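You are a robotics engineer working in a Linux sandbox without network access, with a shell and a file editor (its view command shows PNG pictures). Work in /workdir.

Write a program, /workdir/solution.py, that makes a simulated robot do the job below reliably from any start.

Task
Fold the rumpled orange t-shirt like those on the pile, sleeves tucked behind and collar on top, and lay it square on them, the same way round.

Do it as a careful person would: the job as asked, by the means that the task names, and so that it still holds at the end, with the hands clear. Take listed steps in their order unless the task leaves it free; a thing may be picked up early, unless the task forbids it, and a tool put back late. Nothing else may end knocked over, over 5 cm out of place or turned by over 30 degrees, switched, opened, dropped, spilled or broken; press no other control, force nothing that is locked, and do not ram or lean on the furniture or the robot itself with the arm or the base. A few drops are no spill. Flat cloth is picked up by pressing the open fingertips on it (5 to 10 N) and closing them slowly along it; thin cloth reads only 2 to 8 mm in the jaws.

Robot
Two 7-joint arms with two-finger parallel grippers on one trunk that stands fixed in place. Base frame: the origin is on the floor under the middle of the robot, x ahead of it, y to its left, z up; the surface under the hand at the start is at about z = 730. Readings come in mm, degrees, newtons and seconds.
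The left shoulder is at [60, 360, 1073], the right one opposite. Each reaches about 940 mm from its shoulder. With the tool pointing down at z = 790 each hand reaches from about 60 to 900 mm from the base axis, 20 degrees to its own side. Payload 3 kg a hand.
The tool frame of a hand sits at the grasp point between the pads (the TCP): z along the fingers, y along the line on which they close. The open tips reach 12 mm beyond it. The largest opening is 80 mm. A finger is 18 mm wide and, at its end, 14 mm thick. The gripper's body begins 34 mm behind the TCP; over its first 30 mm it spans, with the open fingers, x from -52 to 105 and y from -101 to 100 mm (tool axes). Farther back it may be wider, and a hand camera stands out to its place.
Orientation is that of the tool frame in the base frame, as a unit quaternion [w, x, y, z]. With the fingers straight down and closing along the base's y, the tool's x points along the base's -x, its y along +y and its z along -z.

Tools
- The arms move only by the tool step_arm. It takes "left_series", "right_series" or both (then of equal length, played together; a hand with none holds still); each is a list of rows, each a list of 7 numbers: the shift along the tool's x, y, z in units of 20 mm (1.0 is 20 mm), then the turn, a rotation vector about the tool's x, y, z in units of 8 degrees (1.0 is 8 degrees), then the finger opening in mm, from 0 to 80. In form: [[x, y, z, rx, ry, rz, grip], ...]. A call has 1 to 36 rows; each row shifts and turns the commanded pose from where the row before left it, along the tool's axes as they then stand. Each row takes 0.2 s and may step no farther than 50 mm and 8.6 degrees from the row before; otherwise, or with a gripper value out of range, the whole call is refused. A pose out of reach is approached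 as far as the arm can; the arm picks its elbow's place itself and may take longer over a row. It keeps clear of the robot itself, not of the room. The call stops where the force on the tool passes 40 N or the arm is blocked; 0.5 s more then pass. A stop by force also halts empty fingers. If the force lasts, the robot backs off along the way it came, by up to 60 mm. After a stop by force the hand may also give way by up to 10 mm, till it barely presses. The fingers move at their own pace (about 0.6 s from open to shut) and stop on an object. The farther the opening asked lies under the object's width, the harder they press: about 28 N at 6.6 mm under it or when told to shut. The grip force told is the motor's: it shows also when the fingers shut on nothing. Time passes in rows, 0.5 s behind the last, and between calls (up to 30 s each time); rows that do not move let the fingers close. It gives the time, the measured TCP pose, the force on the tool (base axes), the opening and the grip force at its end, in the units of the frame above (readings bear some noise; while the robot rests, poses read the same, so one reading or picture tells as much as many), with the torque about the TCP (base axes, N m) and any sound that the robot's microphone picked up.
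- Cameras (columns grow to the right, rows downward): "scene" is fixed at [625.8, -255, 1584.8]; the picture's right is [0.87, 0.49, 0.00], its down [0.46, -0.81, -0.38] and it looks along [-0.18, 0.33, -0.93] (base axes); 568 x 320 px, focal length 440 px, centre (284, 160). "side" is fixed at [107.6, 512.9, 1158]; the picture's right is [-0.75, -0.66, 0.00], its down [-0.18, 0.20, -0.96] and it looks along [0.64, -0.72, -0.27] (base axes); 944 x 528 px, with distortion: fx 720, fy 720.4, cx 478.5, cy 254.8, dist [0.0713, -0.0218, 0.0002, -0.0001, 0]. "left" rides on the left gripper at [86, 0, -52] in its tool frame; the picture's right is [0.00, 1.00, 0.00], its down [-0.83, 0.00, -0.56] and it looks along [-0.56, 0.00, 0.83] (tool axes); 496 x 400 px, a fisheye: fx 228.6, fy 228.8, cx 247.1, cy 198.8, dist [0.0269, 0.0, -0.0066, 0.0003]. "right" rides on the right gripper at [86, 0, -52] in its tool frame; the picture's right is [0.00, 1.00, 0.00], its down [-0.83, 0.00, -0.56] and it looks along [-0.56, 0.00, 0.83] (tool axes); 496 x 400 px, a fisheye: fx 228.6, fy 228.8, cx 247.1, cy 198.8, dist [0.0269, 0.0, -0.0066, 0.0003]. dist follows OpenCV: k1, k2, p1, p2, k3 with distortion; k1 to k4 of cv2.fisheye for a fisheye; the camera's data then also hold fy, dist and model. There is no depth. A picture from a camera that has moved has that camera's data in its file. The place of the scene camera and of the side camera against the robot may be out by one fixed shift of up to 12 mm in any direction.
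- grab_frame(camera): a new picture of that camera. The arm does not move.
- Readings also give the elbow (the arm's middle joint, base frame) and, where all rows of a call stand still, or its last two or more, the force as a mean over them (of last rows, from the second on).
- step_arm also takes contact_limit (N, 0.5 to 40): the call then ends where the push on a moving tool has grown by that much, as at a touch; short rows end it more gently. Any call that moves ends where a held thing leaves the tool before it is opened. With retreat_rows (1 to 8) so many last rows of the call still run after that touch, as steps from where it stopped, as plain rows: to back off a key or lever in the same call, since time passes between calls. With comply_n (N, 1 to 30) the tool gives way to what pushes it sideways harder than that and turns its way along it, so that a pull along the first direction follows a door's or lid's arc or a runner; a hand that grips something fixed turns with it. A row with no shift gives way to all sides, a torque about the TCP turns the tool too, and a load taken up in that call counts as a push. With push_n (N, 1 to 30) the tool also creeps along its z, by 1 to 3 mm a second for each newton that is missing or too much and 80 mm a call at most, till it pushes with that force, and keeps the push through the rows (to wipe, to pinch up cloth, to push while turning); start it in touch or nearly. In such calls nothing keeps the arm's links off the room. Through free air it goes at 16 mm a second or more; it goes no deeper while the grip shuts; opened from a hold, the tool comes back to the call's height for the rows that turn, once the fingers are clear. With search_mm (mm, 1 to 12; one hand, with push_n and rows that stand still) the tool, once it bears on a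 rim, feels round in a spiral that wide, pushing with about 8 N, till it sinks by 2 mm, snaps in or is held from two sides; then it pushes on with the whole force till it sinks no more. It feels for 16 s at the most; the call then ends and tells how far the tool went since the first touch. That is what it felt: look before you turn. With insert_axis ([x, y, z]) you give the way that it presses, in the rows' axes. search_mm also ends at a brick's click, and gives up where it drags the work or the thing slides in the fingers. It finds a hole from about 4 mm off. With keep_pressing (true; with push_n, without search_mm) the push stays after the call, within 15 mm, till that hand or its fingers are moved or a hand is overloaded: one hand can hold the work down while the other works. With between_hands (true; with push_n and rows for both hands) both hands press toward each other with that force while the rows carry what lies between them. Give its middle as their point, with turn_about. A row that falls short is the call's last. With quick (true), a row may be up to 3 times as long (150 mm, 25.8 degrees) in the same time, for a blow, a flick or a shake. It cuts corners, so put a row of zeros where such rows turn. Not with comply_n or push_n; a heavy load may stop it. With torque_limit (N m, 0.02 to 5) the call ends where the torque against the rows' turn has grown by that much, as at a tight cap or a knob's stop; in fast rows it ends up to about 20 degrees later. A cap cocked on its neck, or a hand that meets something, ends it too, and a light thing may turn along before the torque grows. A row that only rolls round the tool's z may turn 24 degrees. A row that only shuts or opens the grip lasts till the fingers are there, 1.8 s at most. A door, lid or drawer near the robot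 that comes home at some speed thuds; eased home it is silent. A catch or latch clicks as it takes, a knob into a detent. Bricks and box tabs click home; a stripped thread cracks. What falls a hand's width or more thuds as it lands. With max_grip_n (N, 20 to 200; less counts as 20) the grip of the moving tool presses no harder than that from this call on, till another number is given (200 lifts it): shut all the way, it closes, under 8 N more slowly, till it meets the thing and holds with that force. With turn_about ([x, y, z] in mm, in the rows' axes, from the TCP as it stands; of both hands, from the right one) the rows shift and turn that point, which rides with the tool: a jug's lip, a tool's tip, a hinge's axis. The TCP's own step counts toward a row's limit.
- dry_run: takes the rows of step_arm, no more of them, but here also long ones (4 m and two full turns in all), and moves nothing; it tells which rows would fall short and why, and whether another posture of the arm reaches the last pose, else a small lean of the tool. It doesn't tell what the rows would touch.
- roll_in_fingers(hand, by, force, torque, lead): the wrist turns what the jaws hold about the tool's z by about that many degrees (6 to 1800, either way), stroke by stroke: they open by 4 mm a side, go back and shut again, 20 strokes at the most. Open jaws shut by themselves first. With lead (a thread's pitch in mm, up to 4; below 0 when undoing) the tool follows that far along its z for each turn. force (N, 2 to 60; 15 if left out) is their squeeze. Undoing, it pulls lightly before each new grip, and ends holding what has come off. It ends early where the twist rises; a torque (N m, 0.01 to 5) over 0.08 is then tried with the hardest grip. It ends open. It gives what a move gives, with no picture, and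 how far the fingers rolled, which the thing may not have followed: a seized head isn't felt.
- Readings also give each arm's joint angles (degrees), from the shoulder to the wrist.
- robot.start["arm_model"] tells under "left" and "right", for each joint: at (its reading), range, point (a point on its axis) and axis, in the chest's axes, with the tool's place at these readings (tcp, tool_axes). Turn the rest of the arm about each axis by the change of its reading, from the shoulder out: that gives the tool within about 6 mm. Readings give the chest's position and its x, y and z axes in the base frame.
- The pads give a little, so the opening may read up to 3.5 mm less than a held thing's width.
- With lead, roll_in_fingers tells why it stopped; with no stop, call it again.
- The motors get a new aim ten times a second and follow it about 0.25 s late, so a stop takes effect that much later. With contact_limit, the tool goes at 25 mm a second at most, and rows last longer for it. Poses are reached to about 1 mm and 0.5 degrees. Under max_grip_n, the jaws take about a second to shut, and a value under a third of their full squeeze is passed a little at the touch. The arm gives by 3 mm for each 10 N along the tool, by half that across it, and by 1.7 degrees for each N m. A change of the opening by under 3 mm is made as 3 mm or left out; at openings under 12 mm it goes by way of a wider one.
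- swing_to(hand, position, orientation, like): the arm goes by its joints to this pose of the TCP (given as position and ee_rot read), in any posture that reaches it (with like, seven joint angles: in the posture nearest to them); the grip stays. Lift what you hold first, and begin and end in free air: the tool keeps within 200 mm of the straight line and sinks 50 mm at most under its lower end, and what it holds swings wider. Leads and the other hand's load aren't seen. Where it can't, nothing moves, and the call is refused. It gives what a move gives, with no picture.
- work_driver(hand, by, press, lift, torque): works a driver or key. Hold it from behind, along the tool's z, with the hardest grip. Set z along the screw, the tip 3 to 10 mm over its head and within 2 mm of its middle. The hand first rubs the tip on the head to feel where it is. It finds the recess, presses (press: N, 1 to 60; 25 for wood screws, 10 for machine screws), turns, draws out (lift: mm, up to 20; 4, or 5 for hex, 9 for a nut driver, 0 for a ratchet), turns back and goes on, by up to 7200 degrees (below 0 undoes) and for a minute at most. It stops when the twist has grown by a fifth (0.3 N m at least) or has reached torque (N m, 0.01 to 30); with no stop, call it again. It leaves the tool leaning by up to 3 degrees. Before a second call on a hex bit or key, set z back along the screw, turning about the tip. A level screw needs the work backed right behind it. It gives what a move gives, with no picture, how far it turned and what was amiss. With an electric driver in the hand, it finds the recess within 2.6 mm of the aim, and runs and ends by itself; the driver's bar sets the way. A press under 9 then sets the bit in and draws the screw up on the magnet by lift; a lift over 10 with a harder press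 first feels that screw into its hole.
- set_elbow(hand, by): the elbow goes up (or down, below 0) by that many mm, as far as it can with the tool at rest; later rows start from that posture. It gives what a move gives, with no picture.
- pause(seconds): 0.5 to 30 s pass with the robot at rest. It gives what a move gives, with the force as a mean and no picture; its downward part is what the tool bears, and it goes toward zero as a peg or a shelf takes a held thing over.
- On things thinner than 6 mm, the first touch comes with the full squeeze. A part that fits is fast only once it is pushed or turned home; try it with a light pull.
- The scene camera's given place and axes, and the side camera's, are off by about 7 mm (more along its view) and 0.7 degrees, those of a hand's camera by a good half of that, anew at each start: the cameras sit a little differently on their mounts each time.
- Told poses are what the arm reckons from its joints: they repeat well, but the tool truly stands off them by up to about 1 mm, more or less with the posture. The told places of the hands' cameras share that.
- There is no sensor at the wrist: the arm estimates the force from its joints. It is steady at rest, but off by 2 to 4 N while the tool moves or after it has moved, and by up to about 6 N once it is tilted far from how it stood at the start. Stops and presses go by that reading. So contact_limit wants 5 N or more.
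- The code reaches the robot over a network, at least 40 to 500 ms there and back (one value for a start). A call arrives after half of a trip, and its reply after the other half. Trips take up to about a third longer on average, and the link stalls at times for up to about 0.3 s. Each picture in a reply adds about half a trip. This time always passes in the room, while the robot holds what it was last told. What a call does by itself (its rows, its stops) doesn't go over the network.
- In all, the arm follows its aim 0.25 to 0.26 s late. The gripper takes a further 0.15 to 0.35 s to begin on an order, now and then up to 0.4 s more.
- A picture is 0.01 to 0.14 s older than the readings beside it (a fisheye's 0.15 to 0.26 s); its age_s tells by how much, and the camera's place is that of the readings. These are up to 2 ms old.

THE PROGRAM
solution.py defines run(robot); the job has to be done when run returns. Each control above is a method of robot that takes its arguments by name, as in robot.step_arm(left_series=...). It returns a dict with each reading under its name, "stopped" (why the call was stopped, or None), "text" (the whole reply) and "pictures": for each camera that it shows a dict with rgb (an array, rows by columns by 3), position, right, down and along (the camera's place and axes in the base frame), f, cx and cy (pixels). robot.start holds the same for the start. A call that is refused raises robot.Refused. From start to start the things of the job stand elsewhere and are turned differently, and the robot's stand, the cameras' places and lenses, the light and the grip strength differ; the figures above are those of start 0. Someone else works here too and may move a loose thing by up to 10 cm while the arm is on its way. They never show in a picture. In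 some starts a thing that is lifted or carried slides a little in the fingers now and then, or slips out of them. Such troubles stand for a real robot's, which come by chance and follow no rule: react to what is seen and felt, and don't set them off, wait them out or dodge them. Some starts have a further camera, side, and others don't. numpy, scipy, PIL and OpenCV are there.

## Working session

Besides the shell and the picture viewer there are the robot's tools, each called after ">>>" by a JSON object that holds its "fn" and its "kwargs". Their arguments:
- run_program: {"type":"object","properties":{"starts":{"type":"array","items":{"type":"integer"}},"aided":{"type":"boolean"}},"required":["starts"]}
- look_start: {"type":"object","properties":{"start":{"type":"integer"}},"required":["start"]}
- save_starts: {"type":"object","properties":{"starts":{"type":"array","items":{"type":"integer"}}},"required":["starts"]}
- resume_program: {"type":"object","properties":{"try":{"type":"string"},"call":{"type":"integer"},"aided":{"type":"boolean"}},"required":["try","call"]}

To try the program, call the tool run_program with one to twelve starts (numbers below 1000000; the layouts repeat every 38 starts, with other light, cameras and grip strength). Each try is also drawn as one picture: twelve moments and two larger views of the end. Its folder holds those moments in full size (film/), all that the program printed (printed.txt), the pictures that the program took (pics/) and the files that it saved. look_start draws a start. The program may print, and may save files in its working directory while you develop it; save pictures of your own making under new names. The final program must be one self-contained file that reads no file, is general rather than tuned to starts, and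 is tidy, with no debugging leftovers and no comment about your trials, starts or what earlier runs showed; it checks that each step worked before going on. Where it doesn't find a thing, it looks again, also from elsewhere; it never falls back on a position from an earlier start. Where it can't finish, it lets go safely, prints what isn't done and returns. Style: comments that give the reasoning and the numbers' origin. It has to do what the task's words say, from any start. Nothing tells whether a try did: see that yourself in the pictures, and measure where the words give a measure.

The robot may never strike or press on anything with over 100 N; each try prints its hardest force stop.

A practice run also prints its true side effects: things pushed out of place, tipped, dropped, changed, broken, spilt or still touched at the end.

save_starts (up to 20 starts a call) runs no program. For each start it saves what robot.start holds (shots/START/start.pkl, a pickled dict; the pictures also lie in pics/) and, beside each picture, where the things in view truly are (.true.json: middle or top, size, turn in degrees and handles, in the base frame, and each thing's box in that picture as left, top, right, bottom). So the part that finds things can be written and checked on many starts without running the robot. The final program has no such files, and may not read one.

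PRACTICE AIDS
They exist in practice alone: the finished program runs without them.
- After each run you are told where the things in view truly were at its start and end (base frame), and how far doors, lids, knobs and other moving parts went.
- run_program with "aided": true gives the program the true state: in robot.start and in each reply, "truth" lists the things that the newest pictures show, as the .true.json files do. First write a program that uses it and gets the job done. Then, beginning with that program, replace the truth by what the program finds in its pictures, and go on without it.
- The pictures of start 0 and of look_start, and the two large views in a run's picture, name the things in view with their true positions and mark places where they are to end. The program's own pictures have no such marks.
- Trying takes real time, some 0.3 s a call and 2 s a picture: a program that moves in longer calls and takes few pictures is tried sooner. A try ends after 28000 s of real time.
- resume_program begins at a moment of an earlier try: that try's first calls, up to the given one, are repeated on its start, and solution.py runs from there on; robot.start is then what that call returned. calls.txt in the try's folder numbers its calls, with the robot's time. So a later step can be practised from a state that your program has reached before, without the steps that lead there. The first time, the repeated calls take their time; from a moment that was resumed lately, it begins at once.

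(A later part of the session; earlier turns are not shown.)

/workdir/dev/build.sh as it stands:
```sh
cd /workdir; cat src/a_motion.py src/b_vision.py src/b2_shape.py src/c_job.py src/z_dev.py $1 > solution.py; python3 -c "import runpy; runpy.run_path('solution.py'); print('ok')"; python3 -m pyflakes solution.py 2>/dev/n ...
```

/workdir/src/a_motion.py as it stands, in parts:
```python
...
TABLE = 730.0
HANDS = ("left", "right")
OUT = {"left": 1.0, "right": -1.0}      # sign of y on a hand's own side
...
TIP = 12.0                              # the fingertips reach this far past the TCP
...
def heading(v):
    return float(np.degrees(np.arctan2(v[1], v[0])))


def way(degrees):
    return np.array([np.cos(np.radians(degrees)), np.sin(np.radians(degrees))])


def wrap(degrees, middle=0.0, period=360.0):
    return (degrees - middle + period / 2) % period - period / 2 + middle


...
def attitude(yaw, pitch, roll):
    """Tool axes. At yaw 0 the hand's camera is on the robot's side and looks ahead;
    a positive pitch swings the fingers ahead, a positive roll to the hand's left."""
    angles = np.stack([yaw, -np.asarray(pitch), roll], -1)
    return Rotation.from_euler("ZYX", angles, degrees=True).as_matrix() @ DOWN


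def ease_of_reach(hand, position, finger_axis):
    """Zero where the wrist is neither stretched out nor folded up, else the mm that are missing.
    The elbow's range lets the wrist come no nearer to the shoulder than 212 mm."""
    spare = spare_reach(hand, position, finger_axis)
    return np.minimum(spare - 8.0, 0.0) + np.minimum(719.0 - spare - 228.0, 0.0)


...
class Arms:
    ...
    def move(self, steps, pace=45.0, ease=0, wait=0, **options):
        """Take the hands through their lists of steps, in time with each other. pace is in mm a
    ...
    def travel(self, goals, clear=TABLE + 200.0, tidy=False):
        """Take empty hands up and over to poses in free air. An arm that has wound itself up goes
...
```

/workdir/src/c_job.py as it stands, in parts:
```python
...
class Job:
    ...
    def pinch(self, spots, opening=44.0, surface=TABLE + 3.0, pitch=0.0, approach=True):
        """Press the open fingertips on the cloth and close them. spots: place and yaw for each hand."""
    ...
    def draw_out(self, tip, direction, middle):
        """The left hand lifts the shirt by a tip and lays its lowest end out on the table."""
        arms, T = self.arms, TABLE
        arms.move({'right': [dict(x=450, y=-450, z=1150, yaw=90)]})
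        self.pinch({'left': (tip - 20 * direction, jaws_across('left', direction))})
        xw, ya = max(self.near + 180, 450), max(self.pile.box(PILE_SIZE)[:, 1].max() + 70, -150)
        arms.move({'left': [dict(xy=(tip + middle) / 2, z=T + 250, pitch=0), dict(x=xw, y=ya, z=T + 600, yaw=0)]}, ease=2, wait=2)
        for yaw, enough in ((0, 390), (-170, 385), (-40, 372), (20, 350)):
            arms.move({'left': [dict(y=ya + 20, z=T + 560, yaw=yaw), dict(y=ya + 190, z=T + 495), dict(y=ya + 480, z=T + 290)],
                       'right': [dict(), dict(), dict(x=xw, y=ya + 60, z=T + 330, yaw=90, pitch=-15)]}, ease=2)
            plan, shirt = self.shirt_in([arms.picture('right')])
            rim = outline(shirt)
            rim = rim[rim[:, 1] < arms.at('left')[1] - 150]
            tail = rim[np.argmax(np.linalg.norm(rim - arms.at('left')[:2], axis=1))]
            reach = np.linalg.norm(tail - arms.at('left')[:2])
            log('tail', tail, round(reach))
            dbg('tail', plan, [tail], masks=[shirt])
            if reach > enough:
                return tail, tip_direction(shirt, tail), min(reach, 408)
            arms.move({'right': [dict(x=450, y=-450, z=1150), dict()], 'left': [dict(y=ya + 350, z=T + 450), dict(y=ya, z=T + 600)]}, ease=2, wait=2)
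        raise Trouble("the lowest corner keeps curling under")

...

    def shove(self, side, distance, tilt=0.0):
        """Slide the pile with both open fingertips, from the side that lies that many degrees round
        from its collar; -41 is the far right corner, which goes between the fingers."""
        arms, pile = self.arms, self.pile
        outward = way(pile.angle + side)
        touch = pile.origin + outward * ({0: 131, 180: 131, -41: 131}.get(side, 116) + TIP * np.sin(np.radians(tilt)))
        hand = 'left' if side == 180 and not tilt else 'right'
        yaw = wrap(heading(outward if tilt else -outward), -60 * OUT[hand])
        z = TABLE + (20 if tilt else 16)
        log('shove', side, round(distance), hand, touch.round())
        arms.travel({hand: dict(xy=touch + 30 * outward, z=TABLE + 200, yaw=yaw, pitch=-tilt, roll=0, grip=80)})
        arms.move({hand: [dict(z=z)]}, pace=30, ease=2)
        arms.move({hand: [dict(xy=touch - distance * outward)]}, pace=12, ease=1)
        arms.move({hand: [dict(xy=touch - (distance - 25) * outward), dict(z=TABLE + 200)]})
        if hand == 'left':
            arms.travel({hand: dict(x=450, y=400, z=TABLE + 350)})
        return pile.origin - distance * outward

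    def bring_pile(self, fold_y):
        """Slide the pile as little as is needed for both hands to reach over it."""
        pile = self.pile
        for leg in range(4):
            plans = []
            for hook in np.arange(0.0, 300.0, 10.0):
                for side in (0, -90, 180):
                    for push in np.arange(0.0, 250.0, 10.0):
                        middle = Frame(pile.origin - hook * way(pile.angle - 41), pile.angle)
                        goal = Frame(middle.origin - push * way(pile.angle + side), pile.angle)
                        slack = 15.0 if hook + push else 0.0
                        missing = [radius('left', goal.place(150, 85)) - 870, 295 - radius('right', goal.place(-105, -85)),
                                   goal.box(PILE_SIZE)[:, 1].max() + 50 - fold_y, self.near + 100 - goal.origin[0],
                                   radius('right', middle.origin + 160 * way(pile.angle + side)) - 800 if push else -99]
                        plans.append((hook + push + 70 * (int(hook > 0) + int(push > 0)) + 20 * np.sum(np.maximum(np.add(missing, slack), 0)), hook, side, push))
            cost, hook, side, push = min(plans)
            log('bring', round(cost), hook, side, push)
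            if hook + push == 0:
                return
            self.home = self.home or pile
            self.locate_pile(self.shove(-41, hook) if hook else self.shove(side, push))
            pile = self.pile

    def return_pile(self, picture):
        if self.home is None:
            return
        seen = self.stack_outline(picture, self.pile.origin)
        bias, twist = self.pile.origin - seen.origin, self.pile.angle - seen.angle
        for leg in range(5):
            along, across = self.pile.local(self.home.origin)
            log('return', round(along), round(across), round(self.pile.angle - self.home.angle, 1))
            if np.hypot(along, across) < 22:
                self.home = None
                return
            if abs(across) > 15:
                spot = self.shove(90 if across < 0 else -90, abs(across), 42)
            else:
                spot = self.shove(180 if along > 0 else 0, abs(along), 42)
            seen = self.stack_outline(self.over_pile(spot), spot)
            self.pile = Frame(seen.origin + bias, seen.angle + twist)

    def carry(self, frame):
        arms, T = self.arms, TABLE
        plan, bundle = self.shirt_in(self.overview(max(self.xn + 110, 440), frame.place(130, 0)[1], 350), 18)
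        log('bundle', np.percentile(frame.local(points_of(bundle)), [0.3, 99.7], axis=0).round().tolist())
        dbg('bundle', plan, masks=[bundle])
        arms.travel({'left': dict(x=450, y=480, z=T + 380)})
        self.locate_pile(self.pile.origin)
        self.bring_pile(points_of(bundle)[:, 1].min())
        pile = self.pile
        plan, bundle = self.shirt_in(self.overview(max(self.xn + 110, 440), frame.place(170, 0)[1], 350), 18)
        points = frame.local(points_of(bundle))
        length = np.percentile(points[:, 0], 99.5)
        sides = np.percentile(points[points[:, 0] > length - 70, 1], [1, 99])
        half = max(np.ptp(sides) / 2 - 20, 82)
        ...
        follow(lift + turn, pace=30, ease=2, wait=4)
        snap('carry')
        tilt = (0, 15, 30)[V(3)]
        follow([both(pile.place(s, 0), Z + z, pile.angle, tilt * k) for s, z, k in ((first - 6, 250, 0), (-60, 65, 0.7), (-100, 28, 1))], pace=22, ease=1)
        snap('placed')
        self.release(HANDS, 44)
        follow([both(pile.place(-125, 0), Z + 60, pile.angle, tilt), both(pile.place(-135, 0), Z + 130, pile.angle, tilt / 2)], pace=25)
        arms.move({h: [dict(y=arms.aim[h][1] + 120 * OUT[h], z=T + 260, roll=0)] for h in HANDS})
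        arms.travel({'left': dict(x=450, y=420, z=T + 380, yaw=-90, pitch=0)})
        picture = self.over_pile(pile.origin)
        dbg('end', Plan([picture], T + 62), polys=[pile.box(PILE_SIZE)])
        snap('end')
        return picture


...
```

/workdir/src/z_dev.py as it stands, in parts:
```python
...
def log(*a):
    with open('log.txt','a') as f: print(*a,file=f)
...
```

```bash
cd /workdir && cut -c1-260 runs/013_start6/log.txt; echo; cut -c1-250 runs/013_start0/log.txt | sed 's/own_corners.*lies_open/ /; s/corners=.*top_z//' | tail -n +20
```

```text
#1 [1s t=2.4] step 7  | l [480,190,1220] F[0,1,0] w80.0 q[34,-16,-11,113,-1,88,24] | r [480,-330,1220] F[-1,1,0] w80.0 q[-9,-22,10,118,4,88,0] 
#2 pic left corners=[[543,-142,733],[391,-63,738],[328,-268,735],[480,-332,759]] top_z=810 own_corners=[[393,-241,736],[407,-189,732],[458,-235,731],[403,-63,737]] lies_open=0.21 neck=[470,-158,732] 
#4 [5s t=6.7] step 12  | l [500,200,1200] F[1,0,0] w80.0 q[44,-17,-19,116,-10,82,-63] | r [500,-201,1200] F[0,-1,0] w80.0 q[9,-16,11,116,-2,81,-70] 
#5 [8s t=11.9] swin 0 {'hand': 'left'} | l [500,200,1200] F[1,-1,0] w80.0 q[-80,39,122,114,-36,93,-41] 
#6 [11s t=16.3] swin 0 {'hand': 'right'} | r [500,-200,1200] F[-1,0,1] w80.0 q[-80,39,122,114,-35,93,-41] 
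near 189.0 pile [ 483. -542.] 10.0 left -415 basket 64.0 yc 91 xn 237.0
#9 [18s t=21.6] step 15  | l [441,-145,937] F[1,0,0] w70.0 q[2,40,59,105,-40,60,-12]  left hand out of reach, approached as far as the arm can: row 11 (row 11: the arm would meet the other arm; short by 34.0 mm and 0.0 degrees)
Traceback (most recent call last):
  File "solution.py", line 979, in run
    job.pinch({'left':(mid,-90)},70,TABLE+20)
    ~~~~~~~~~^^^^^^^^^^^^^^^^^^^^^^^^^^^^^^^^
  File "solution.py", line 601, in pinch
    arms.move({h: [dict(down[h], z=z + 130)] * approach + [dict(down[h], z=z + 14)] for h in spots}, ease=1)
    ~~~~~~~~~^^^^^^^^^^^^^^^^^^^^^^^^^^^^^^^^^^^^^^^^^^^^^^^^^^^^^^^^^^^^^^^^^^^^^^^^^^^^^^^^^^^^^^^^^^^^^^^
  File "solution.py", line 149, in move
    self._play({h: (p[first:first + 36], r[first:first + 36]) for h, (p, r) in paths.items()}, options)
    ~~~~~~~~~~^^^^^^^^^^^^^^^^^^^^^^^^^^^^^^^^^^^^^^^^^^^^^^^^^^^^^^^^^^^^^^^^^^^^^^^^^^^^^^^^^^^^^^^^^
  File "solution.py", line 182, in _play
    raise Trouble("a move fell short: %s" % (self.now["stopped"] or "out of reach"))
<run_path>.Trouble: a move fell short: out of reach


#21 [140s t=64.2] step 16  | r [521,-47,759] F[1,0,1] w43.9 q[-8,44,39,120,-51,34,68] 
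#22 [141s t=65.7] step 3  | r [520,-48,746] F[1,1,1] w43.9 q[-6,46,37,119,-53,33,69] 
#23 [143s t=70.8] step 21  | l [749,299,1129] F[-1,-1,-2] w43.9 q[-20,30,35,74,-17,82,-76] | r [752,-194,1130] F[2,1,0] w43.9 q[-18,40,52,65,-31,88,27] 
#24 [146s t=74.5] step 14  | l [378,299,800] F[0,-1,-1] w43.9 q[-27,7,31,167,-26,8,-61] | r [378,-191,801] F[2,0,1] w43.9 q[-26,14,44,159,-42,14,59] 
#25 [146s t=75.6] step 1  | l [379,283,765] F[-1,-1,0] w43.9 q[-7,16,9,162,-49,3,-40] | r [379,-194,780] F[1,1,2] w43.9 q[-18,18,34,157,-53,13,66] 
#26 [147s t=77.2] step 1  | l [380,284,765] F[-2,-1,0] w50.2 q[-6,17,7,162,-51,3,-39] 
#27 [149s t=80.6] step 10  | l [540,144,1130] F[1,-2,-2] w79.9 q[-27,-5,53,113,-5,75,-63] 
#28 [151s t=83.0] swin 0 {'hand': 'left'} | l [539,143,1130] F[0,-2,-2] w79.9 q[-61,30,102,111,-37,86,-39] 
diagonal 817 -136 [644.  85.] print 0.0
#29 [153s t=86.2] step 10  | l [642,84,759] F[0,-2,-1] w43.9 q[-24,68,57,98,-68,56,-75] 
#30 [154s t=87.7] step 3  | l [644,84,746] F[1,-2,0] w43.9 q[-23,69,56,97,-69,56,-75] 
#31 [158s t=94.0] step 24  | l [835,223,1144] F[0,0,0] w43.9 q[-11,56,59,40,-49,89,-68] | r [834,-176,1169] F[1,-1,-1] w43.9 q[-10,50,37,43,3,78,-80] 
#32 [162s t=98.7] step 18  | l [377,224,758] F[0,-1,-2] w43.9 q[-52,39,56,154,-87,31,-7] | r [366,-175,756] F[2,1,1] w43.9 q[32,19,0,160,3,0,-61] 
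#33 [163s t=100.3] step 1  | l [377,225,758] F[0,-2,-3] w36.0 q[-52,38,56,154,-86,31,-8] | r [366,-176,757] F[1,0,0] w36.0 q[32,18,0,160,3,1,-61] 
#34 [165s t=103.2] step 10  | l [499,234,1130] F[0,0,-1] w79.9 q[-89,40,121,125,-37,83,-44] | r [498,-165,1131] F[1,-1,0] w79.9 q[31,-13,-5,123,-6,72,-62] 
#35 [168s t=108.0] swin 0 {'hand': 'right'} | r [499,-167,1130] F[2,1,1] w79.9 q[-75,38,116,121,-38,84,-37] 
laid score 770 angle -90.0 [494. 276.] up False
turn_over top [ 38. 125.] corner [488. 184.] hem [489. 128.]
#36 [170s t=111.1] step 10  | l [620,223,760] F[0,-1,0] w36.3 q[-38,55,51,114,-64,45,-37] | r [621,-196,759] F[3,1,1] w35.6 q[-37,59,54,112,-67,49,-34] 
#37 [172s t=112.6] step 3  | l [620,222,746] F[-1,-2,-2] w36.3 q[-36,56,49,113,-65,44,-37] | r [622,-197,745] F[0,1,2] w35.6 q[-36,60,53,111,-69,48,-34] 
#38 [175s t=117.1] step 18  | l [836,222,1144] F[-1,0,0] w36.3 q[-11,56,58,39,-47,89,-68] | r [835,-202,1144] F[0,1,1] w35.6 q[-10,57,61,39,-50,89,-66] 
#39 [179s t=121.5] step 17  | l [378,223,758] F[2,-1,-1] w36.3 q[-47,34,51,154,-97,26,4] | r [379,-199,757] F[1,0,1] w35.6 q[-47,39,56,153,-101,32,10] 
#40 [179s t=122.6] step 1  | l [377,223,758] F[1,-1,-1] w36.3 q[-47,34,51,154,-96,26,4] | r [377,-200,758] F[1,1,1] w35.6 q[-47,39,56,153,-100,32,8] 
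#41 [182s t=126.8] step 9  | l [499,233,1130] F[-1,0,0] w79.9 q[-78,53,118,124,-48,93,-35] | r [499,-168,1130] F[2,0,1] w79.9 q[-76,38,116,121,-37,84,-37] 
turned score 749 angle -89.9 [479. 276.] up True
turn_over top [ 38. 125.] corner [488. 184.] hem [488. 128.]
#42 [184s t=129.9] step 10  | l [606,223,760] F[-1,-2,0] w36.0 q[-49,70,65,116,-81,60,-31] | r [607,-197,759] F[3,0,1] w35.6 q[-37,57,53,115,-67,47,-33] 
#43 [185s t=131.4] step 3  | l [604,223,746] F[0,0,0] w36.0 q[-49,71,63,115,-82,58,-30] | r [609,-195,746] F[2,0,1] w35.6 q[-36,59,53,114,-69,47,-32] 
#44 [188s t=136.0] step 18  | l [834,221,1145] F[-1,-1,0] w36.0 q[-15,60,74,41,-62,92,-65] | r [834,-203,1145] F[1,0,1] w35.6 q[-14,55,63,44,-50,86,-65] 
#45 [191s t=140.4] step 17  | l [377,222,759] F[0,-1,-1] w36.0 q[-67,58,66,155,-104,51,-2] | r [377,-198,757] F[2,1,1] w35.6 q[-47,39,55,153,-101,31,10] 
#46 [191s t=141.5] step 1  | l [377,224,757] F[-1,-2,-2] w36.0 q[-67,58,66,155,-104,51,-2] | r [377,-200,758] F[1,0,0] w35.6 q[-47,38,56,153,-100,32,9] 
#47 [196s t=147.4] step 9  | l [498,233,1131] F[0,-2,0] w79.9 q[6,-18,11,128,-2,71,-73] | r [498,-169,1130] F[0,0,0] w79.9 q[-76,39,116,121,-38,84,-37] 
#48 [198s t=151.6] swin 0 {'hand': 'left'} | l [499,233,1130] F[1,-2,0] w79.9 q[-86,42,120,125,-40,85,-41] 
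turned score 749 angle -89.9 [479. 276.] up False
near edge [-104.0, -104.0, -104.0, -104.0, -104.0, -104.0, -104.0, -104.0, -104.0, -104.0, -104.0]
corner [488. 184.] tip [134. 267.]
#49 [201s t=156.0] step 16  | l [720,142,758] F[1,-1,0] w36.0 q[-10,55,30,97,-65,28,62] | r [644,-198,758] F[0,0,2] w36.3 q[-35,60,54,107,-66,50,-36] 
#50 [202s t=157.5] step 3  | l [722,143,748] F[0,-1,0] w36.0 q[-10,56,29,96,-66,28,63] | r [644,-196,747] F[1,0,2] w36.3 q[-34,62,52,107,-67,49,-36] 
#51 [204s t=161.2] step 13  | l [467,141,757] F[0,0,0] w36.0 q[-14,33,33,138,-78,20,89] | r [552,-196,761] F[1,1,2] w36.3 q[-38,47,48,130,-104,32,3] 
#52 [204s t=162.7] step 1  | l [467,142,756] F[0,0,0] w30.0 q[-14,33,33,138,-77,20,88] | r [553,-197,760] F[0,1,0] w30.4 q[-38,47,48,130,-104,32,4] 
#53 [205s t=164.2] step 3  | l [437,142,762] F[0,0,-1] w30.0 q[-13,30,32,142,-82,18,95] | r [522,-196,766] F[2,1,0] w30.4 q[-39,43,50,135,-107,31,9] 
#54 [207s t=168.7] step 15  | l [480,233,1129] F[-1,-1,-2] w79.9 q[-15,-24,30,131,7,71,-80] | r [479,-166,1130] F[1,-1,0] w79.9 q[-82,35,121,124,-33,82,-38] 
#55 [209s t=172.5] swin 0 {'hand': 'left'} | l [479,233,1130] F[0,-1,-1] w79.9 q[-89,44,123,128,-40,86,-40] 
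strip [-104.0, -104.0, -104.0, -104.0, -104.0, -104.0, -104.0] [105.0, 105.0, 105.0, 105.0, 105.0, 105.0, 105.0] widths [209.0, 209.0, 209.0, 209.0, 209.0, 209.0, 209.0]
hem {'left': np.float64(483.0), 'right': np.float64(482.00000000000006)}
pitch {'left': np.float64(13.0), 'right': np.float64(15.0)}
#56 [212s t=177.6] step 17  | l [564,-205,832] F[-1,-1,-1] w36.0 q[8,80,68,66,-53,68,-115] | r [396,-203,830] F[1,2,1] w35.6 q[-25,10,48,170,4,-15,15] 
#57 [213s t=179.3] step 3  | l [568,-202,761] F[2,-2,0] w36.0 q[23,86,60,43,-54,80,-121] | r [395,-202,761] F[0,0,1] w35.6 q[21,26,18,159,47,-23,-10] 
#58 [214s t=180.6] step 2  | l [565,-203,750] F[1,-2,0] w36.0 q[24,87,60,43,-54,79,-121] | r [394,-203,750] F[1,1,2] w35.6 q[20,28,19,158,46,-25,-9] 
#59 [215s t=181.7] step 1  | l [566,-208,761] F[-1,-2,-1] w36.0 q[24,87,60,42,-53,79,-122] | r [395,-207,761] F[2,2,0] w35.6 q[18,26,20,160,44,-24,-9] 
pulled 5
#60 [218s t=187.3] step 22  | l [564,214,773] F[1,-2,1] w36.0 q[-55,72,68,118,-64,60,-130] | r [395,215,771] F[1,-1,0] w35.6 q[-76,-57,138,105,65,24,20] 
#61 [219s t=188.8] step 1  | l [565,215,772] F[0,-2,1] w30.0 q[-55,72,68,118,-64,60,-130] | r [394,214,772] F[1,0,0] w29.7 q[-76,-57,138,105,66,24,20] 
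#62 [219s t=190.1] step 2  | l [566,237,780] F[1,-4,-2] w30.0 q[-58,71,68,119,-62,61,-133] | r [394,237,780] F[1,-1,-1] w29.7 q[-76,-58,136,102,64,26,23] 
#63 [221s t=192.4] step 7  | l [565,338,930] F[0,-2,-1] w30.0 q[-77,63,86,122,-50,76,-143] | r [393,38,930] F[1,2,-1] w29.7 q[-46,-23,103,142,50,20,14] 
#64 [223s t=196.0] step 13  | l [479,321,1080] F[1,-3,0] w79.9 q[-109,41,125,138,-39,76,-53] | r [479,-79,1080] F[2,0,0] w79.9 q[-30,-14,62,124,8,66,-63] 
#65 [225s t=198.3] swin 0 {'hand': 'right'} | r [480,-79,1080] F[2,0,1] w79.9 q[-60,31,105,122,-35,75,-30] 
bundle [[-1.0, -106.0], [245.0, 106.0]]
#66 [226s t=200.1] step 4  | l [450,480,1109] F[1,-3,-2] w79.9 q[-124,54,125,137,-46,86,-69] 
#67 [228s t=202.7] step 8  | r [683,-374,1069] F[1,0,2] w79.9 q[-56,36,76,98,-54,85,-59] 
#68 pic right =55  =0.44 neck=[265,888,3] P[686,-355]1 P[684,-363]-2
pile [ 684. -356.] 1.1
bring 218 140.0 -90 0.0
shove -41 140 right [ 784. -440.]
#69 [230s t=206.3] step 8  | r [808,-458,930] F[-1,0,0] w79.9 q[-44,68,67,66,-60,80,-125] 
#70 [232s t=209.0] step 9  | r [807,-460,746] F[0,0,2] w79.9 q[-40,82,58,63,-66,66,-124] 
#71 [236s t=213.1] step 16  | r [676,-350,746] F[1,0,1] w79.9 q[-53,70,59,104,-74,57,-100] 
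#72 [237s t=214.9] step 5  | r [697,-366,930] F[-1,-1,0] w79.9 q[-60,58,76,102,-60,71,-106] 
#73 [239s t=217.4] step 8  | r [576,-286,1069] F[1,0,0] w79.9 q[-73,29,97,118,-47,82,-48] 
#74 pic right =55  =0.44 neck=[265,888,3] P[575,-264]3 P[579,-271]1
pile [ 572. -265.] 3.0
bring 0 0.0 -90 0.0
#75 [242s t=220.9] step 5  | l [480,282,1081] F[0,-1,-3] w79.9 q[-106,38,126,137,-36,74,-50] | r [479,-119,1081] F[2,1,1] w79.9 q[-70,33,111,126,-35,75,-33] 
pitch {'left': np.float64(14.0), 'right': np.float64(14.0)}
#76 [245s t=226.9] step 17  | l [564,7,828] F[0,0,-1] w56.1 q[-26,65,66,105,-49,58,-120] | r [398,7,831] F[1,0,0] w56.1 q[-93,-22,152,141,68,4,-7] 
#77 [246s t=228.4] step 3  | l [564,7,764] F[1,-2,0] w56.1 q[-15,67,57,97,-52,63,-120] | r [399,6,764] F[2,2,2] w56.1 q[-81,-40,141,135,59,13,11] 
#78 [247s t=229.7] step 2  | l [564,7,753] F[1,-2,-1] w56.1 q[-14,68,56,96,-53,62,-119] | r [398,6,753] F[0,0,2] w56.1 q[-83,-41,144,134,62,11,8] 
#79 [252s t=237.8] step 36  | l [703,-175,1040] F[-1,-1,-1] w56.1 q[19,63,49,41,-34,71,-41] | r [708,-342,1042] F[1,0,1] w56.1 q[-36,24,39,97,-1,64,-92] 
#80 [254s t=242.1] step 17  | l [468,-189,800] F[0,-1,1] w56.1 q[12,54,43,101,-48,32,-8] | r [476,-352,800] F[1,-1,1] w56.1 q[-44,19,39,151,7,17,-106] 
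#81 [255s t=243.6] step 1  | l [467,-188,799] F[0,-1,1] w43.9 q[12,54,43,101,-48,32,-9] | r [476,-352,798] F[1,0,0] w43.9 q[-44,19,39,151,7,16,-106] 
#82 [256s t=245.6] step 5  | l [433,-188,900] F[-1,-1,0] w43.9 q[5,43,53,109,-42,38,-7] | r [441,-355,901] F[2,-1,-1] w43.9 q[-57,-15,57,156,42,41,-128] 
#83 [257s t=247.7] step 4  | l [434,-69,990] F[0,-2,-1] w43.9 q[-31,27,80,127,-28,40,-21] | r [442,-474,990] F[2,0,-1] w43.9 q[-65,-21,43,147,31,60,-136] 
#84 [259s t=250.9] step 12  | l [449,420,1110] F[-1,-1,-2] w43.9 q[-114,61,125,138,-46,89,-58] 
#85 [260s t=253.0] step 6  | r [571,-284,1071] F[-1,0,1] w79.9 q[-76,-34,82,122,14,66,-93] 
return 107 -97 1.9
shove 90 97 right [ 565. -141.]
#87 [263s t=256.4] step 5  | r [563,-110,931] F[-1,1,2] w79.9 q[-84,-56,109,108,15,70,-74] 
#88 [264s t=259.6] step 8  | r [564,-111,750] F[0,0,2] w79.9 q[-94,-70,125,102,23,59,-68] 
#89 [266s t=262.3] step 12  | r [568,-194,753] F[0,2,2] w79.9 q[-95,-69,123,113,25,49,-75] stopped in row 10 (right hand): the force on the tool passed its limit at 40 N (the readings are from after the stop); the commanded pose is now the measured o
FAIL ['shove', 'return_pile', 'run'] a move fell short: stopped in row 10 (right hand): the force on the tool passed its limit at 40 N (the readings are from after the stop); the commanded pose is now the measured one
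#90 [267s t=263.8] step 3  | r [568,-193,853] F[1,0,3] w79.9 q[-88,-60,114,118,20,55,-78] 
#91 [268s t=265.3] step 3  | r [569,-213,930] F[1,1,1] w79.9 q[-83,-55,104,120,16,59,-82] 
#92 [269s t=267.2] step 5  | r [577,-382,1072] F[1,2,2] w79.9 q[-83,-33,78,125,14,61,-103] 
#93 pic right =55  =0.44 neck=[265,888,3] P[573,-310]-1 P[577,-308]-1
return 113 -50 1.9
shove 90 50 right [ 562. -188.]
#94 [272s t=270.7] step 6  | r [562,-159,928] F[0,0,2] w79.9 q[-82,-57,106,114,16,66,-78] 
#95 [274s t=273.9] step 8  | r [560,-156,749] F[1,0,4] w79.9 q[-93,-70,124,110,26,54,-72] 
#96 [276s t=276.3] step 8  | r [564,-221,752] F[1,0,2] w79.9 q[-95,-68,123,117,26,46,-78] stopped in row 8 (right hand): the force on the tool passed its limit at 40 N (the readings are from after the stop); the commanded pose is now the measured one
FAIL ['shove', 'return_pile', 'run'] a move fell short: stopped in row 8 (right hand): the force on the tool passed its limit at 40 N (the readings are from after the stop); the commanded pose is now the measured one
#97 [277s t=277.8] step 3  | r [564,-222,853] F[0,1,1] w79.9 q[-88,-60,112,122,20,52,-80] 
#98 [278s t=279.1] step 2  | r [564,-213,930] F[0,0,1] w79.9 q[-82,-56,103,121,16,59,-82] 
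#99 [279s t=280.9] step 5  | r [571,-380,1071] F[1,1,0] w79.9 q[-82,-34,77,126,15,61,-104] 
#100 pic right =55  =0.44 neck=[265,888,3] P[576,-337]-1 P[579,-336]-1
return 112 -23 1.9
shove 90 23 right [ 564. -215.]
#101 [282s t=283.6] step 6  | r [564,-186,928] F[0,0,3] w79.9 q[-82,-57,105,118,16,63,-80] 
#102 [284s t=286.1] step 8  | r [562,-184,751] F[0,0,2] w79.9 q[-94,-68,123,113,26,50,-75] 
#103 [286s t=288.2] step 6  | r [565,-237,752] F[0,6,6] w79.9 q[-96,-68,123,118,27,44,-78] 
#104 [287s t=290.2] step 5  | r [564,-213,928] F[0,1,1] w79.9 q[-83,-56,104,121,17,60,-82] 
#105 [289s t=292.0] step 5  | r [572,-381,1071] F[1,2,1] w79.9 q[-82,-35,78,126,16,61,-104] 
#106 pic right =55  =0.44 neck=[265,888,3] P[577,-352]-1 P[580,-351]-1
return 112 -7 1.9
shove 180 112 right [ 433. -362.]
#107 [292s t=296.5] step 14  | r [403,-365,929] F[1,0,1] w79.9 q[-13,-25,16,170,19,26,-197] 
#108 [294s t=298.4] step 12  | r [404,-363,837] F[2,0,1] w79.9 q[-4,-1,11,170,32,2,-207]  right hand out of reach, approached as far as the arm can: row 5 (row 5: joint 7 at its end (1 is at the shoulder); short by 22.0 mm and 2.0 degrees)
FAIL ['shove', 'return_pile', 'run'] a move fell short: out of reach
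#109 [296s t=301.8] step 13  | r [544,-356,837] F[-1,0,0] w79.9 q[-2,14,3,146,7,11,-188] 
#110 [297s t=303.4] step 3  | r [519,-358,929] F[2,1,0] w79.9 q[-3,-4,3,151,6,24,-187] 
#111 [299s t=306.9] step 13  | r [684,-369,1070] F[1,0,1] w79.9 q[-1,14,6,101,-23,69,-76] 
return 108 -6 0.7
shove 180 108 right [ 437. -358.]
#113 [303s t=311.6] step 15  | r [407,-360,929] F[1,0,-1] w79.9 q[25,-27,-33,170,-29,26,-163] 
#114 [305s t=315.5] step 12  | r [407,-359,801] F[0,0,1] w79.9 q[-7,17,6,173,0,-33,-183]  right hand out of reach, approached as far as the arm can: row 8 (row 8: joint 4, 6 at its end (1 is at the shoulder); short by 2.0 mm and 7.0 degrees)
FAIL ['shove', 'return_pile', 'run'] a move fell short: out of reach
#115 [307s t=319.0] step 13  | r [545,-355,802] F[-1,1,0] w79.9 q[-3,23,3,151,0,-16,-182] 
#116 [308s t=321.3] step 4  | r [519,-356,930] F[0,1,-1] w79.9 q[-34,-6,40,158,31,5,-205] 
#117 [310s t=324.8] step 13  | r [684,-370,1069] F[0,0,0] w79.9 q[-116,-33,108,101,12,66,-99] 
```

```bash
cd /workdir && python3 - <<'E'
c=open('src/c_job.py').read()
i=c.index("    def shove(self"); j=c.index("    def bring_pile")
c=c[:i]+'''    def stroke(self, side, distance, tilt=0.0):
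        """The better hand for a shove, the mm of reach that it lacks, and its first and last pose."""
        outward = way(self.pile.angle + side)
        touch = self.pile.origin + outward * ({0: 131, 180: 131, -41: 131}.get(side, 116) + TIP * np.sin(np.radians(tilt)))
        places = np.column_stack([touch + np.outer([25, -distance], outward), [TABLE + 17] * 2])
        fingers = attitude(heading(-outward), tilt, 0.0)[:, 2]
        lack = {h: -ease_of_reach(h, places, fingers).min() for h in HANDS}
        hand = 'left' if lack['left'] < lack['right'] else 'right'
        return hand, lack[hand], places, outward

    def shove(self, side, distance, tilt=0.0):
        """Slide the pile with both open fingertips, from the side that lies that many degrees round
        from its collar; -41 is the far right corner, which goes between the fingers."""
        arms = self.arms
        hand, lack, (first, last), outward = self.stroke(side, distance, tilt)
        log('shove', side, round(distance), hand, round(lack), first.round())
        if hand == 'left':
            self.park('right')
        arms.travel({hand: dict(xy=first[:2], z=TABLE + 200, yaw=wrap(heading(-outward), -60 * OUT[hand]), pitch=tilt, roll=0, grip=80)})
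        arms.move({hand: [dict(z=first[2])]}, pace=30, ease=2)
        arms.move({hand: [dict(xy=last[:2])]}, pace=12, ease=1)
        arms.move({hand: [dict(xy=last[:2] + 25 * outward, z=last[2] + 10), dict(z=TABLE + 200)]})
        if hand == 'left':
            self.park('left')
        return self.pile.origin - distance * outward

    def park(self, hand):
        self.arms.travel({hand: dict(x=430, y=560 * OUT[hand], z=TABLE + 400, yaw=-90 * OUT[hand], pitch=0, roll=0)})

'''+c[j:]
c=c.replace('''            if abs(across) > 15:
                spot = self.shove(90 if across < 0 else -90, abs(across), 42)
            else:
                spot = self.shove(180 if along > 0 else 0, abs(along), 42)
''','''            legs = [(180 if along > 0 else 0, abs(along), 20.0), (90 if across < 0 else -90, abs(across), 20.0)]
            spot = self.shove(*min((leg for leg in legs if leg[1] > 15), key=lambda leg: self.stroke(*leg)[1]))
''')
c=c.replace("arms.move({'right': [dict(x=450, y=-450, z=1150, yaw=90)]})\n","self.park('right')\n")
c=c.replace("arms.travel({'left': dict(x=450, y=480, z=T + 380)})","self.park('left')")
c=c.replace("arms.travel({'left': dict(x=450, y=420, z=T + 380, yaw=-90, pitch=0)})","self.park('left')")
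open('src/c_job.py','w').write(c)
x=open('dev/x_rehearse.py').read()
x=x.replace("        job.pinch({'left':(mid,-90)}","        job.park('right'); job.pinch({'left':(mid,-90)}")
open('dev/x_rehearse.py','w').write(x)
E
sh dev/build.sh dev/x_rehearse.py
cat > dev/fails.sh <<'E'
cd /workdir; for d in $(ls -d runs/$1_start* | sort -V); do echo "== $d"; grep -E -B${2:-1} "^(FAIL|TRAVELSHORT|swing refused|.*Trouble|.*Error)" $d/log.txt | grep -v '^--' | sed 's/out of reach, approached as far as the arm can://; s/(1 is at the shoulder)//; s/(the readings are.*//; s/F\[[^]]*\] w[0-9.]* //g' | cut -c1-290; grep -E "^(near [0-9]|shove|return)" $d/log.txt | tr '\n' ';'; echo; done
E
```

```text
ok
```

>>> {"fn": "run_program", "kwargs": {"starts": [0,1,2,3,6,7,10,11,13,16,26,28], "aided": true}}

```text
start 0: the program ran to its end; ended at 291 s after 98 calls; force stops 0; side effects: shirt on the floor; picture: runs/014_start0/film.png
truly, at the start (base frame, mm): orange t-shirt middle [641.0, -54.0, 756.0], its own corners (two of the hem, then the upper outer ends) [[585.0, -73.0, 736.0], [614.0, -28.0, 732.0], [649.0, -88.0, 731.0], [650.0, 91.0, 737.0]], the middle of its top edge [684.0, -19.0, 732.0], 20% lying open; folded orange t-shirt middle [686.0, -355.0, 761.0], turned -89.0 degrees; folded orange t-shirt middle [684.0, -363.0, 740.0], turned -92.0 degrees
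truly, at the end (base frame, mm): orange t-shirt middle [137.0, 873.0, 15.0], its own corners (two of the hem, then the upper outer ends) [[22.0, 934.0, 2.0], [-2.0, 835.0, 2.0], [235.0, 749.0, 4.0], [191.0, 1080.0, 1.0]], the middle of its top edge [252.0, 890.0, 2.0], 45% lying open; folded orange t-shirt middle [685.0, -344.0, 761.0], turned -87.0 degrees; folded orange t-shirt middle [692.0, -348.0, 740.0], turned -88.0 degrees

start 1: the program ran to its end; ended at 265 s after 92 calls; force stops 0; side effects: shirt on the floor; picture: runs/014_start1/film.png
truly, at the start (base frame, mm): orange t-shirt middle [646.0, -4.0, 756.0], its own corners (two of the hem, then the upper outer ends) [[600.0, -43.0, 736.0], [611.0, 10.0, 732.0], [665.0, -33.0, 731.0], [600.0, 134.0, 737.0]], the middle of its top edge [672.0, 44.0, 732.0], 20% lying open; folded orange t-shirt middle [703.0, -377.0, 761.0], turned -59.0 degrees; folded orange t-shirt middle [706.0, -384.0, 740.0], turned -62.0 degrees
truly, at the end (base frame, mm): orange t-shirt middle [245.0, 846.0, 14.0], its own corners (two of the hem, then the upper outer ends) [[167.0, 888.0, 2.0], [247.0, 914.0, 1.0], [392.0, 743.0, 1.0], [184.0, 1054.0, 1.0]], the middle of its top edge [328.0, 891.0, 7.0], 41% lying open; folded orange t-shirt middle [700.0, -371.0, 761.0], turned -57.0 degrees; folded orange t-shirt middle [702.0, -376.0, 740.0], turned -59.0 degrees

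start 2: the program ran to its end; ended at 275 s after 96 calls; force stops 1, the hardest at 40 N; side effects: shirt on the floor; picture: runs/014_start2/film.png
truly, at the start (base frame, mm): orange t-shirt middle [684.0, 121.0, 756.0], its own corners (two of the hem, then the upper outer ends) [[643.0, 77.0, 736.0], [648.0, 130.0, 732.0], [706.0, 94.0, 731.0], [621.0, 253.0, 737.0]], the middle of its top edge [704.0, 172.0, 732.0], 20% lying open; folded orange t-shirt middle [668.0, -204.0, 761.0], turned -118.0 degrees; folded orange t-shirt middle [662.0, -206.0, 740.0], turned -121.0 degrees
truly, at the end (base frame, mm): orange t-shirt middle [201.0, 872.0, 14.0], its own corners (two of the hem, then the upper outer ends) [[31.0, 873.0, 2.0], [96.0, 843.0, 2.0], [370.0, 742.0, 1.0], [201.0, 1108.0, 1.0]], the middle of its top edge [304.0, 931.0, 11.0], 47% lying open; folded orange t-shirt middle [659.0, -202.0, 761.0], turned -114.0 degrees; folded orange t-shirt middle [665.0, -203.0, 740.0], turned -116.0 degrees

start 3: the program ran to its end; ended at 246 s after 92 calls; force stops 0; side effects: shirt on the floor; picture: runs/014_start3/film.png
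truly, at the start (base frame, mm): orange t-shirt middle [551.0, -83.0, 756.0], its own corners (two of the hem, then the upper outer ends) [[493.0, -95.0, 736.0], [528.0, -54.0, 732.0], [554.0, -117.0, 731.0], [578.0, 61.0, 737.0]], the middle of its top edge [598.0, -53.0, 732.0], 20% lying open; folded orange t-shirt middle [583.0, -421.0, 761.0], turned -72.0 degrees; folded orange t-shirt middle [585.0, -422.0, 740.0], turned -74.0 degrees; wash basket middle [845.0, 360.0, 795.0], turned -90.0 degrees
truly, at the end (base frame, mm): orange t-shirt middle [85.0, 913.0, 13.0], its own corners (two of the hem, then the upper outer ends) [[-37.0, 1012.0, 2.0], [-13.0, 914.0, 1.0], [201.0, 745.0, 18.0], [145.0, 1124.0, 1.0]], the middle of its top edge [198.0, 950.0, 2.0], 49% lying open; folded orange t-shirt middle [579.0, -409.0, 761.0], turned -69.0 degrees; folded orange t-shirt middle [581.0, -411.0, 740.0], turned -72.0 degrees

start 6: the program ran to its end; ended at 402 s after 125 calls; force stops 1, the hardest at 44 N; side effects: shirt on the floor; shirt pile was pushed out of place; picture: runs/014_start6/film.png
truly, at the start (base frame, mm): orange t-shirt middle [441.0, -205.0, 756.0], its own corners (two of the hem, then the upper outer ends) [[393.0, -241.0, 736.0], [407.0, -189.0, 732.0], [458.0, -235.0, 731.0], [403.0, -63.0, 737.0]], the middle of its top edge [470.0, -158.0, 732.0], 21% lying open; folded orange t-shirt middle [484.0, -540.0, 761.0], turned -80.0 degrees; folded orange t-shirt middle [486.0, -541.0, 740.0], turned -83.0 degrees
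truly, at the end (base frame, mm): orange t-shirt middle [69.0, 838.0, 13.0], its own corners (two of the hem, then the upper outer ends) [[-51.0, 908.0, 5.0], [23.0, 927.0, 2.0], [209.0, 704.0, 1.0], [42.0, 1032.0, 1.0]], the middle of its top edge [201.0, 857.0, 10.0], 44% lying open; folded orange t-shirt middle [375.0, -468.0, 761.0], turned -80.0 degrees; folded orange t-shirt middle [382.0, -469.0, 740.0], turned -82.0 degrees

start 7: the program ran to its end; ended at 274 s after 103 calls; force stops 1, the hardest at 40 N; side effects: shirt on the floor; picture: runs/014_start7/film.png
truly, at the start (base frame, mm): orange t-shirt middle [606.0, -45.0, 756.0], its own corners (two of the hem, then the upper outer ends) [[546.0, -48.0, 736.0], [587.0, -13.0, 732.0], [603.0, -80.0, 731.0], [654.0, 93.0, 737.0]], the middle of its top edge [656.0, -23.0, 732.0], 20% lying open; folded orange t-shirt middle [614.0, -321.0, 761.0], turned -121.0 degrees; folded orange t-shirt middle [609.0, -323.0, 740.0], turned -123.0 degrees
truly, at the end (base frame, mm): orange t-shirt middle [214.0, 931.0, 15.0], its own corners (two of the hem, then the upper outer ends) [[120.0, 1017.0, 5.0], [216.0, 994.0, 2.0], [234.0, 750.0, 20.0], [288.0, 1144.0, 2.0]], the middle of its top edge [343.0, 928.0, 2.0], 43% lying open; folded orange t-shirt middle [617.0, -310.0, 761.0], turned -127.0 degrees; folded orange t-shirt middle [618.0, -315.0, 740.0], turned -127.0 degrees

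start 10: the program ran to its end; ended at 356 s after 120 calls; force stops 2, the hardest at 40 N; side effects: shirt on the floor; picture: runs/014_start10/film.png
truly, at the start (base frame, mm): orange t-shirt middle [430.0, 43.0, 756.0], its own corners (two of the hem, then the upper outer ends) [[376.0, 18.0, 736.0], [400.0, 66.0, 732.0], [441.0, 10.0, 731.0], [422.0, 189.0, 737.0]], the middle of its top edge [468.0, 83.0, 732.0], 21% lying open; folded orange t-shirt middle [381.0, -311.0, 761.0], turned -93.0 degrees; wash basket middle [745.0, 560.0, 795.0], turned -90.0 degrees; folded orange t-shirt middle [378.0, -322.0, 740.0], turned -96.0 degrees
truly, at the end (base frame, mm): orange t-shirt middle [59.0, 889.0, 15.0], its own corners (two of the hem, then the upper outer ends) [[-108.0, 928.0, 2.0], [-1.0, 920.0, 2.0], [161.0, 725.0, 1.0], [71.0, 1062.0, 1.0]], the middle of its top edge [171.0, 930.0, 10.0], 42% lying open; folded orange t-shirt middle [379.0, -311.0, 761.0], turned -93.0 degrees; folded orange t-shirt middle [377.0, -322.0, 740.0], turned -96.0 degrees

start 11: the program ran to its end; ended at 348 s after 128 calls; force stops 6, the hardest at 40 N; side effects: shirt on the floor; shirt pile was pushed out of place; picture: runs/014_start11/film.png
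truly, at the start (base frame, mm): orange t-shirt middle [741.0, 81.0, 756.0], its own corners (two of the hem, then the upper outer ends) [[696.0, 42.0, 736.0], [706.0, 94.0, 732.0], [761.0, 52.0, 731.0], [693.0, 219.0, 737.0]], the middle of its top edge [767.0, 130.0, 732.0], 20% lying open; folded orange t-shirt middle [801.0, -301.0, 761.0], turned -118.0 degrees; folded orange t-shirt middle [795.0, -303.0, 740.0], turned -121.0 degrees
truly, at the end (base frame, mm): orange t-shirt middle [261.0, 857.0, 14.0], its own corners (two of the hem, then the upper outer ends) [[87.0, 882.0, 9.0], [136.0, 865.0, 2.0], [396.0, 757.0, 1.0], [229.0, 1062.0, 3.0]], the middle of its top edge [365.0, 922.0, 11.0], 43% lying open; folded orange t-shirt middle [858.0, -239.0, 761.0], turned -100.0 degrees; folded orange t-shirt middle [847.0, -234.0, 740.0], turned -112.0 degrees

start 13: the program ran to its end; ended at 304 s after 109 calls; force stops 0; side effects: shirt on the floor; picture: runs/014_start13/film.png
truly, at the start (base frame, mm): orange t-shirt middle [615.0, -205.0, 756.0], its own corners (two of the hem, then the upper outer ends) [[558.0, -219.0, 736.0], [591.0, -177.0, 732.0], [620.0, -239.0, 731.0], [635.0, -60.0, 737.0]], the middle of its top edge [661.0, -173.0, 732.0], 20% lying open; folded orange t-shirt middle [650.0, -586.0, 761.0], turned -74.0 degrees; folded orange t-shirt middle [652.0, -588.0, 740.0], turned -77.0 degrees
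truly, at the end (base frame, mm): orange t-shirt middle [105.0, 899.0, 15.0], its own corners (two of the hem, then the upper outer ends) [[-39.0, 974.0, 2.0], [12.0, 934.0, 1.0], [150.0, 753.0, 10.0], [165.0, 1106.0, 1.0]], the middle of its top edge [213.0, 900.0, 2.0], 46% lying open; folded orange t-shirt middle [644.0, -573.0, 761.0], turned -68.0 degrees; folded orange t-shirt middle [650.0, -575.0, 740.0], turned -69.0 degrees

start 16: the program ran to its end; ended at 274 s after 93 calls; force stops 0; side effects: shirt on the floor; picture: runs/014_start16/film.png
truly, at the start (base frame, mm): orange t-shirt middle [721.0, -154.0, 756.0], its own corners (two of the hem, then the upper outer ends) [[661.0, -153.0, 736.0], [704.0, -121.0, 732.0], [716.0, -189.0, 731.0], [779.0, -20.0, 737.0]], the middle of its top edge [773.0, -136.0, 732.0], 20% lying open; folded orange t-shirt middle [568.0, -424.0, 761.0], turned -89.0 degrees; folded orange t-shirt middle [566.0, -433.0, 740.0], turned -92.0 degrees
truly, at the end (base frame, mm): orange t-shirt middle [182.0, 904.0, 17.0], its own corners (two of the hem, then the upper outer ends) [[0.0, 950.0, 2.0], [152.0, 916.0, 1.0], [120.0, 757.0, 19.0], [293.0, 1106.0, 1.0]], the middle of its top edge [248.0, 881.0, 2.0], 43% lying open; folded orange t-shirt middle [572.0, -416.0, 761.0], turned -87.0 degrees; folded orange t-shirt middle [573.0, -420.0, 740.0], turned -89.0 degrees

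start 26: the program ran to its end; ended at 243 s after 85 calls; force stops 0; side effects: shirt on the floor; picture: runs/014_start26/film.png
truly, at the start (base frame, mm): orange t-shirt middle [557.0, 51.0, 756.0], its own corners (two of the hem, then the upper outer ends) [[499.0, 35.0, 736.0], [531.0, 79.0, 732.0], [562.0, 17.0, 731.0], [573.0, 197.0, 737.0]], the middle of its top edge [601.0, 85.0, 732.0], 20% lying open; folded orange t-shirt middle [479.0, -245.0, 761.0], turned -80.0 degrees; folded orange t-shirt middle [481.0, -246.0, 740.0], turned -83.0 degrees
truly, at the end (base frame, mm): orange t-shirt middle [81.0, 869.0, 13.0], its own corners (two of the hem, then the upper outer ends) [[-21.0, 951.0, 4.0], [97.0, 967.0, 2.0], [225.0, 769.0, 1.0], [43.0, 1070.0, 9.0]], the middle of its top edge [191.0, 890.0, 5.0], 43% lying open; folded orange t-shirt middle [479.0, -245.0, 761.0], turned -80.0 degrees; folded orange t-shirt middle [481.0, -246.0, 740.0], turned -83.0 degrees

start 28: the program ran to its end; ended at 250 s after 95 calls; force stops 0; side effects: shirt on the floor; picture: runs/014_start28/film.png
truly, at the start (base frame, mm): orange t-shirt middle [441.0, 58.0, 756.0], its own corners (two of the hem, then the upper outer ends) [[381.0, 55.0, 736.0], [422.0, 90.0, 732.0], [438.0, 23.0, 731.0], [490.0, 195.0, 737.0]], the middle of its top edge [491.0, 80.0, 732.0], 20% lying open; folded orange t-shirt middle [391.0, -209.0, 761.0], turned -102.0 degrees; folded orange t-shirt middle [388.0, -221.0, 740.0], turned -105.0 degrees
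truly, at the end (base frame, mm): orange t-shirt middle [79.0, 902.0, 16.0], its own corners (two of the hem, then the upper outer ends) [[10.0, 1039.0, 4.0], [91.0, 976.0, 2.0], [90.0, 708.0, 2.0], [173.0, 1104.0, 2.0]], the middle of its top edge [147.0, 902.0, 2.0], 40% lying open; folded orange t-shirt middle [403.0, -209.0, 761.0], turned -98.0 degrees; folded orange t-shirt middle [401.0, -224.0, 740.0], turned -100.0 degrees
```

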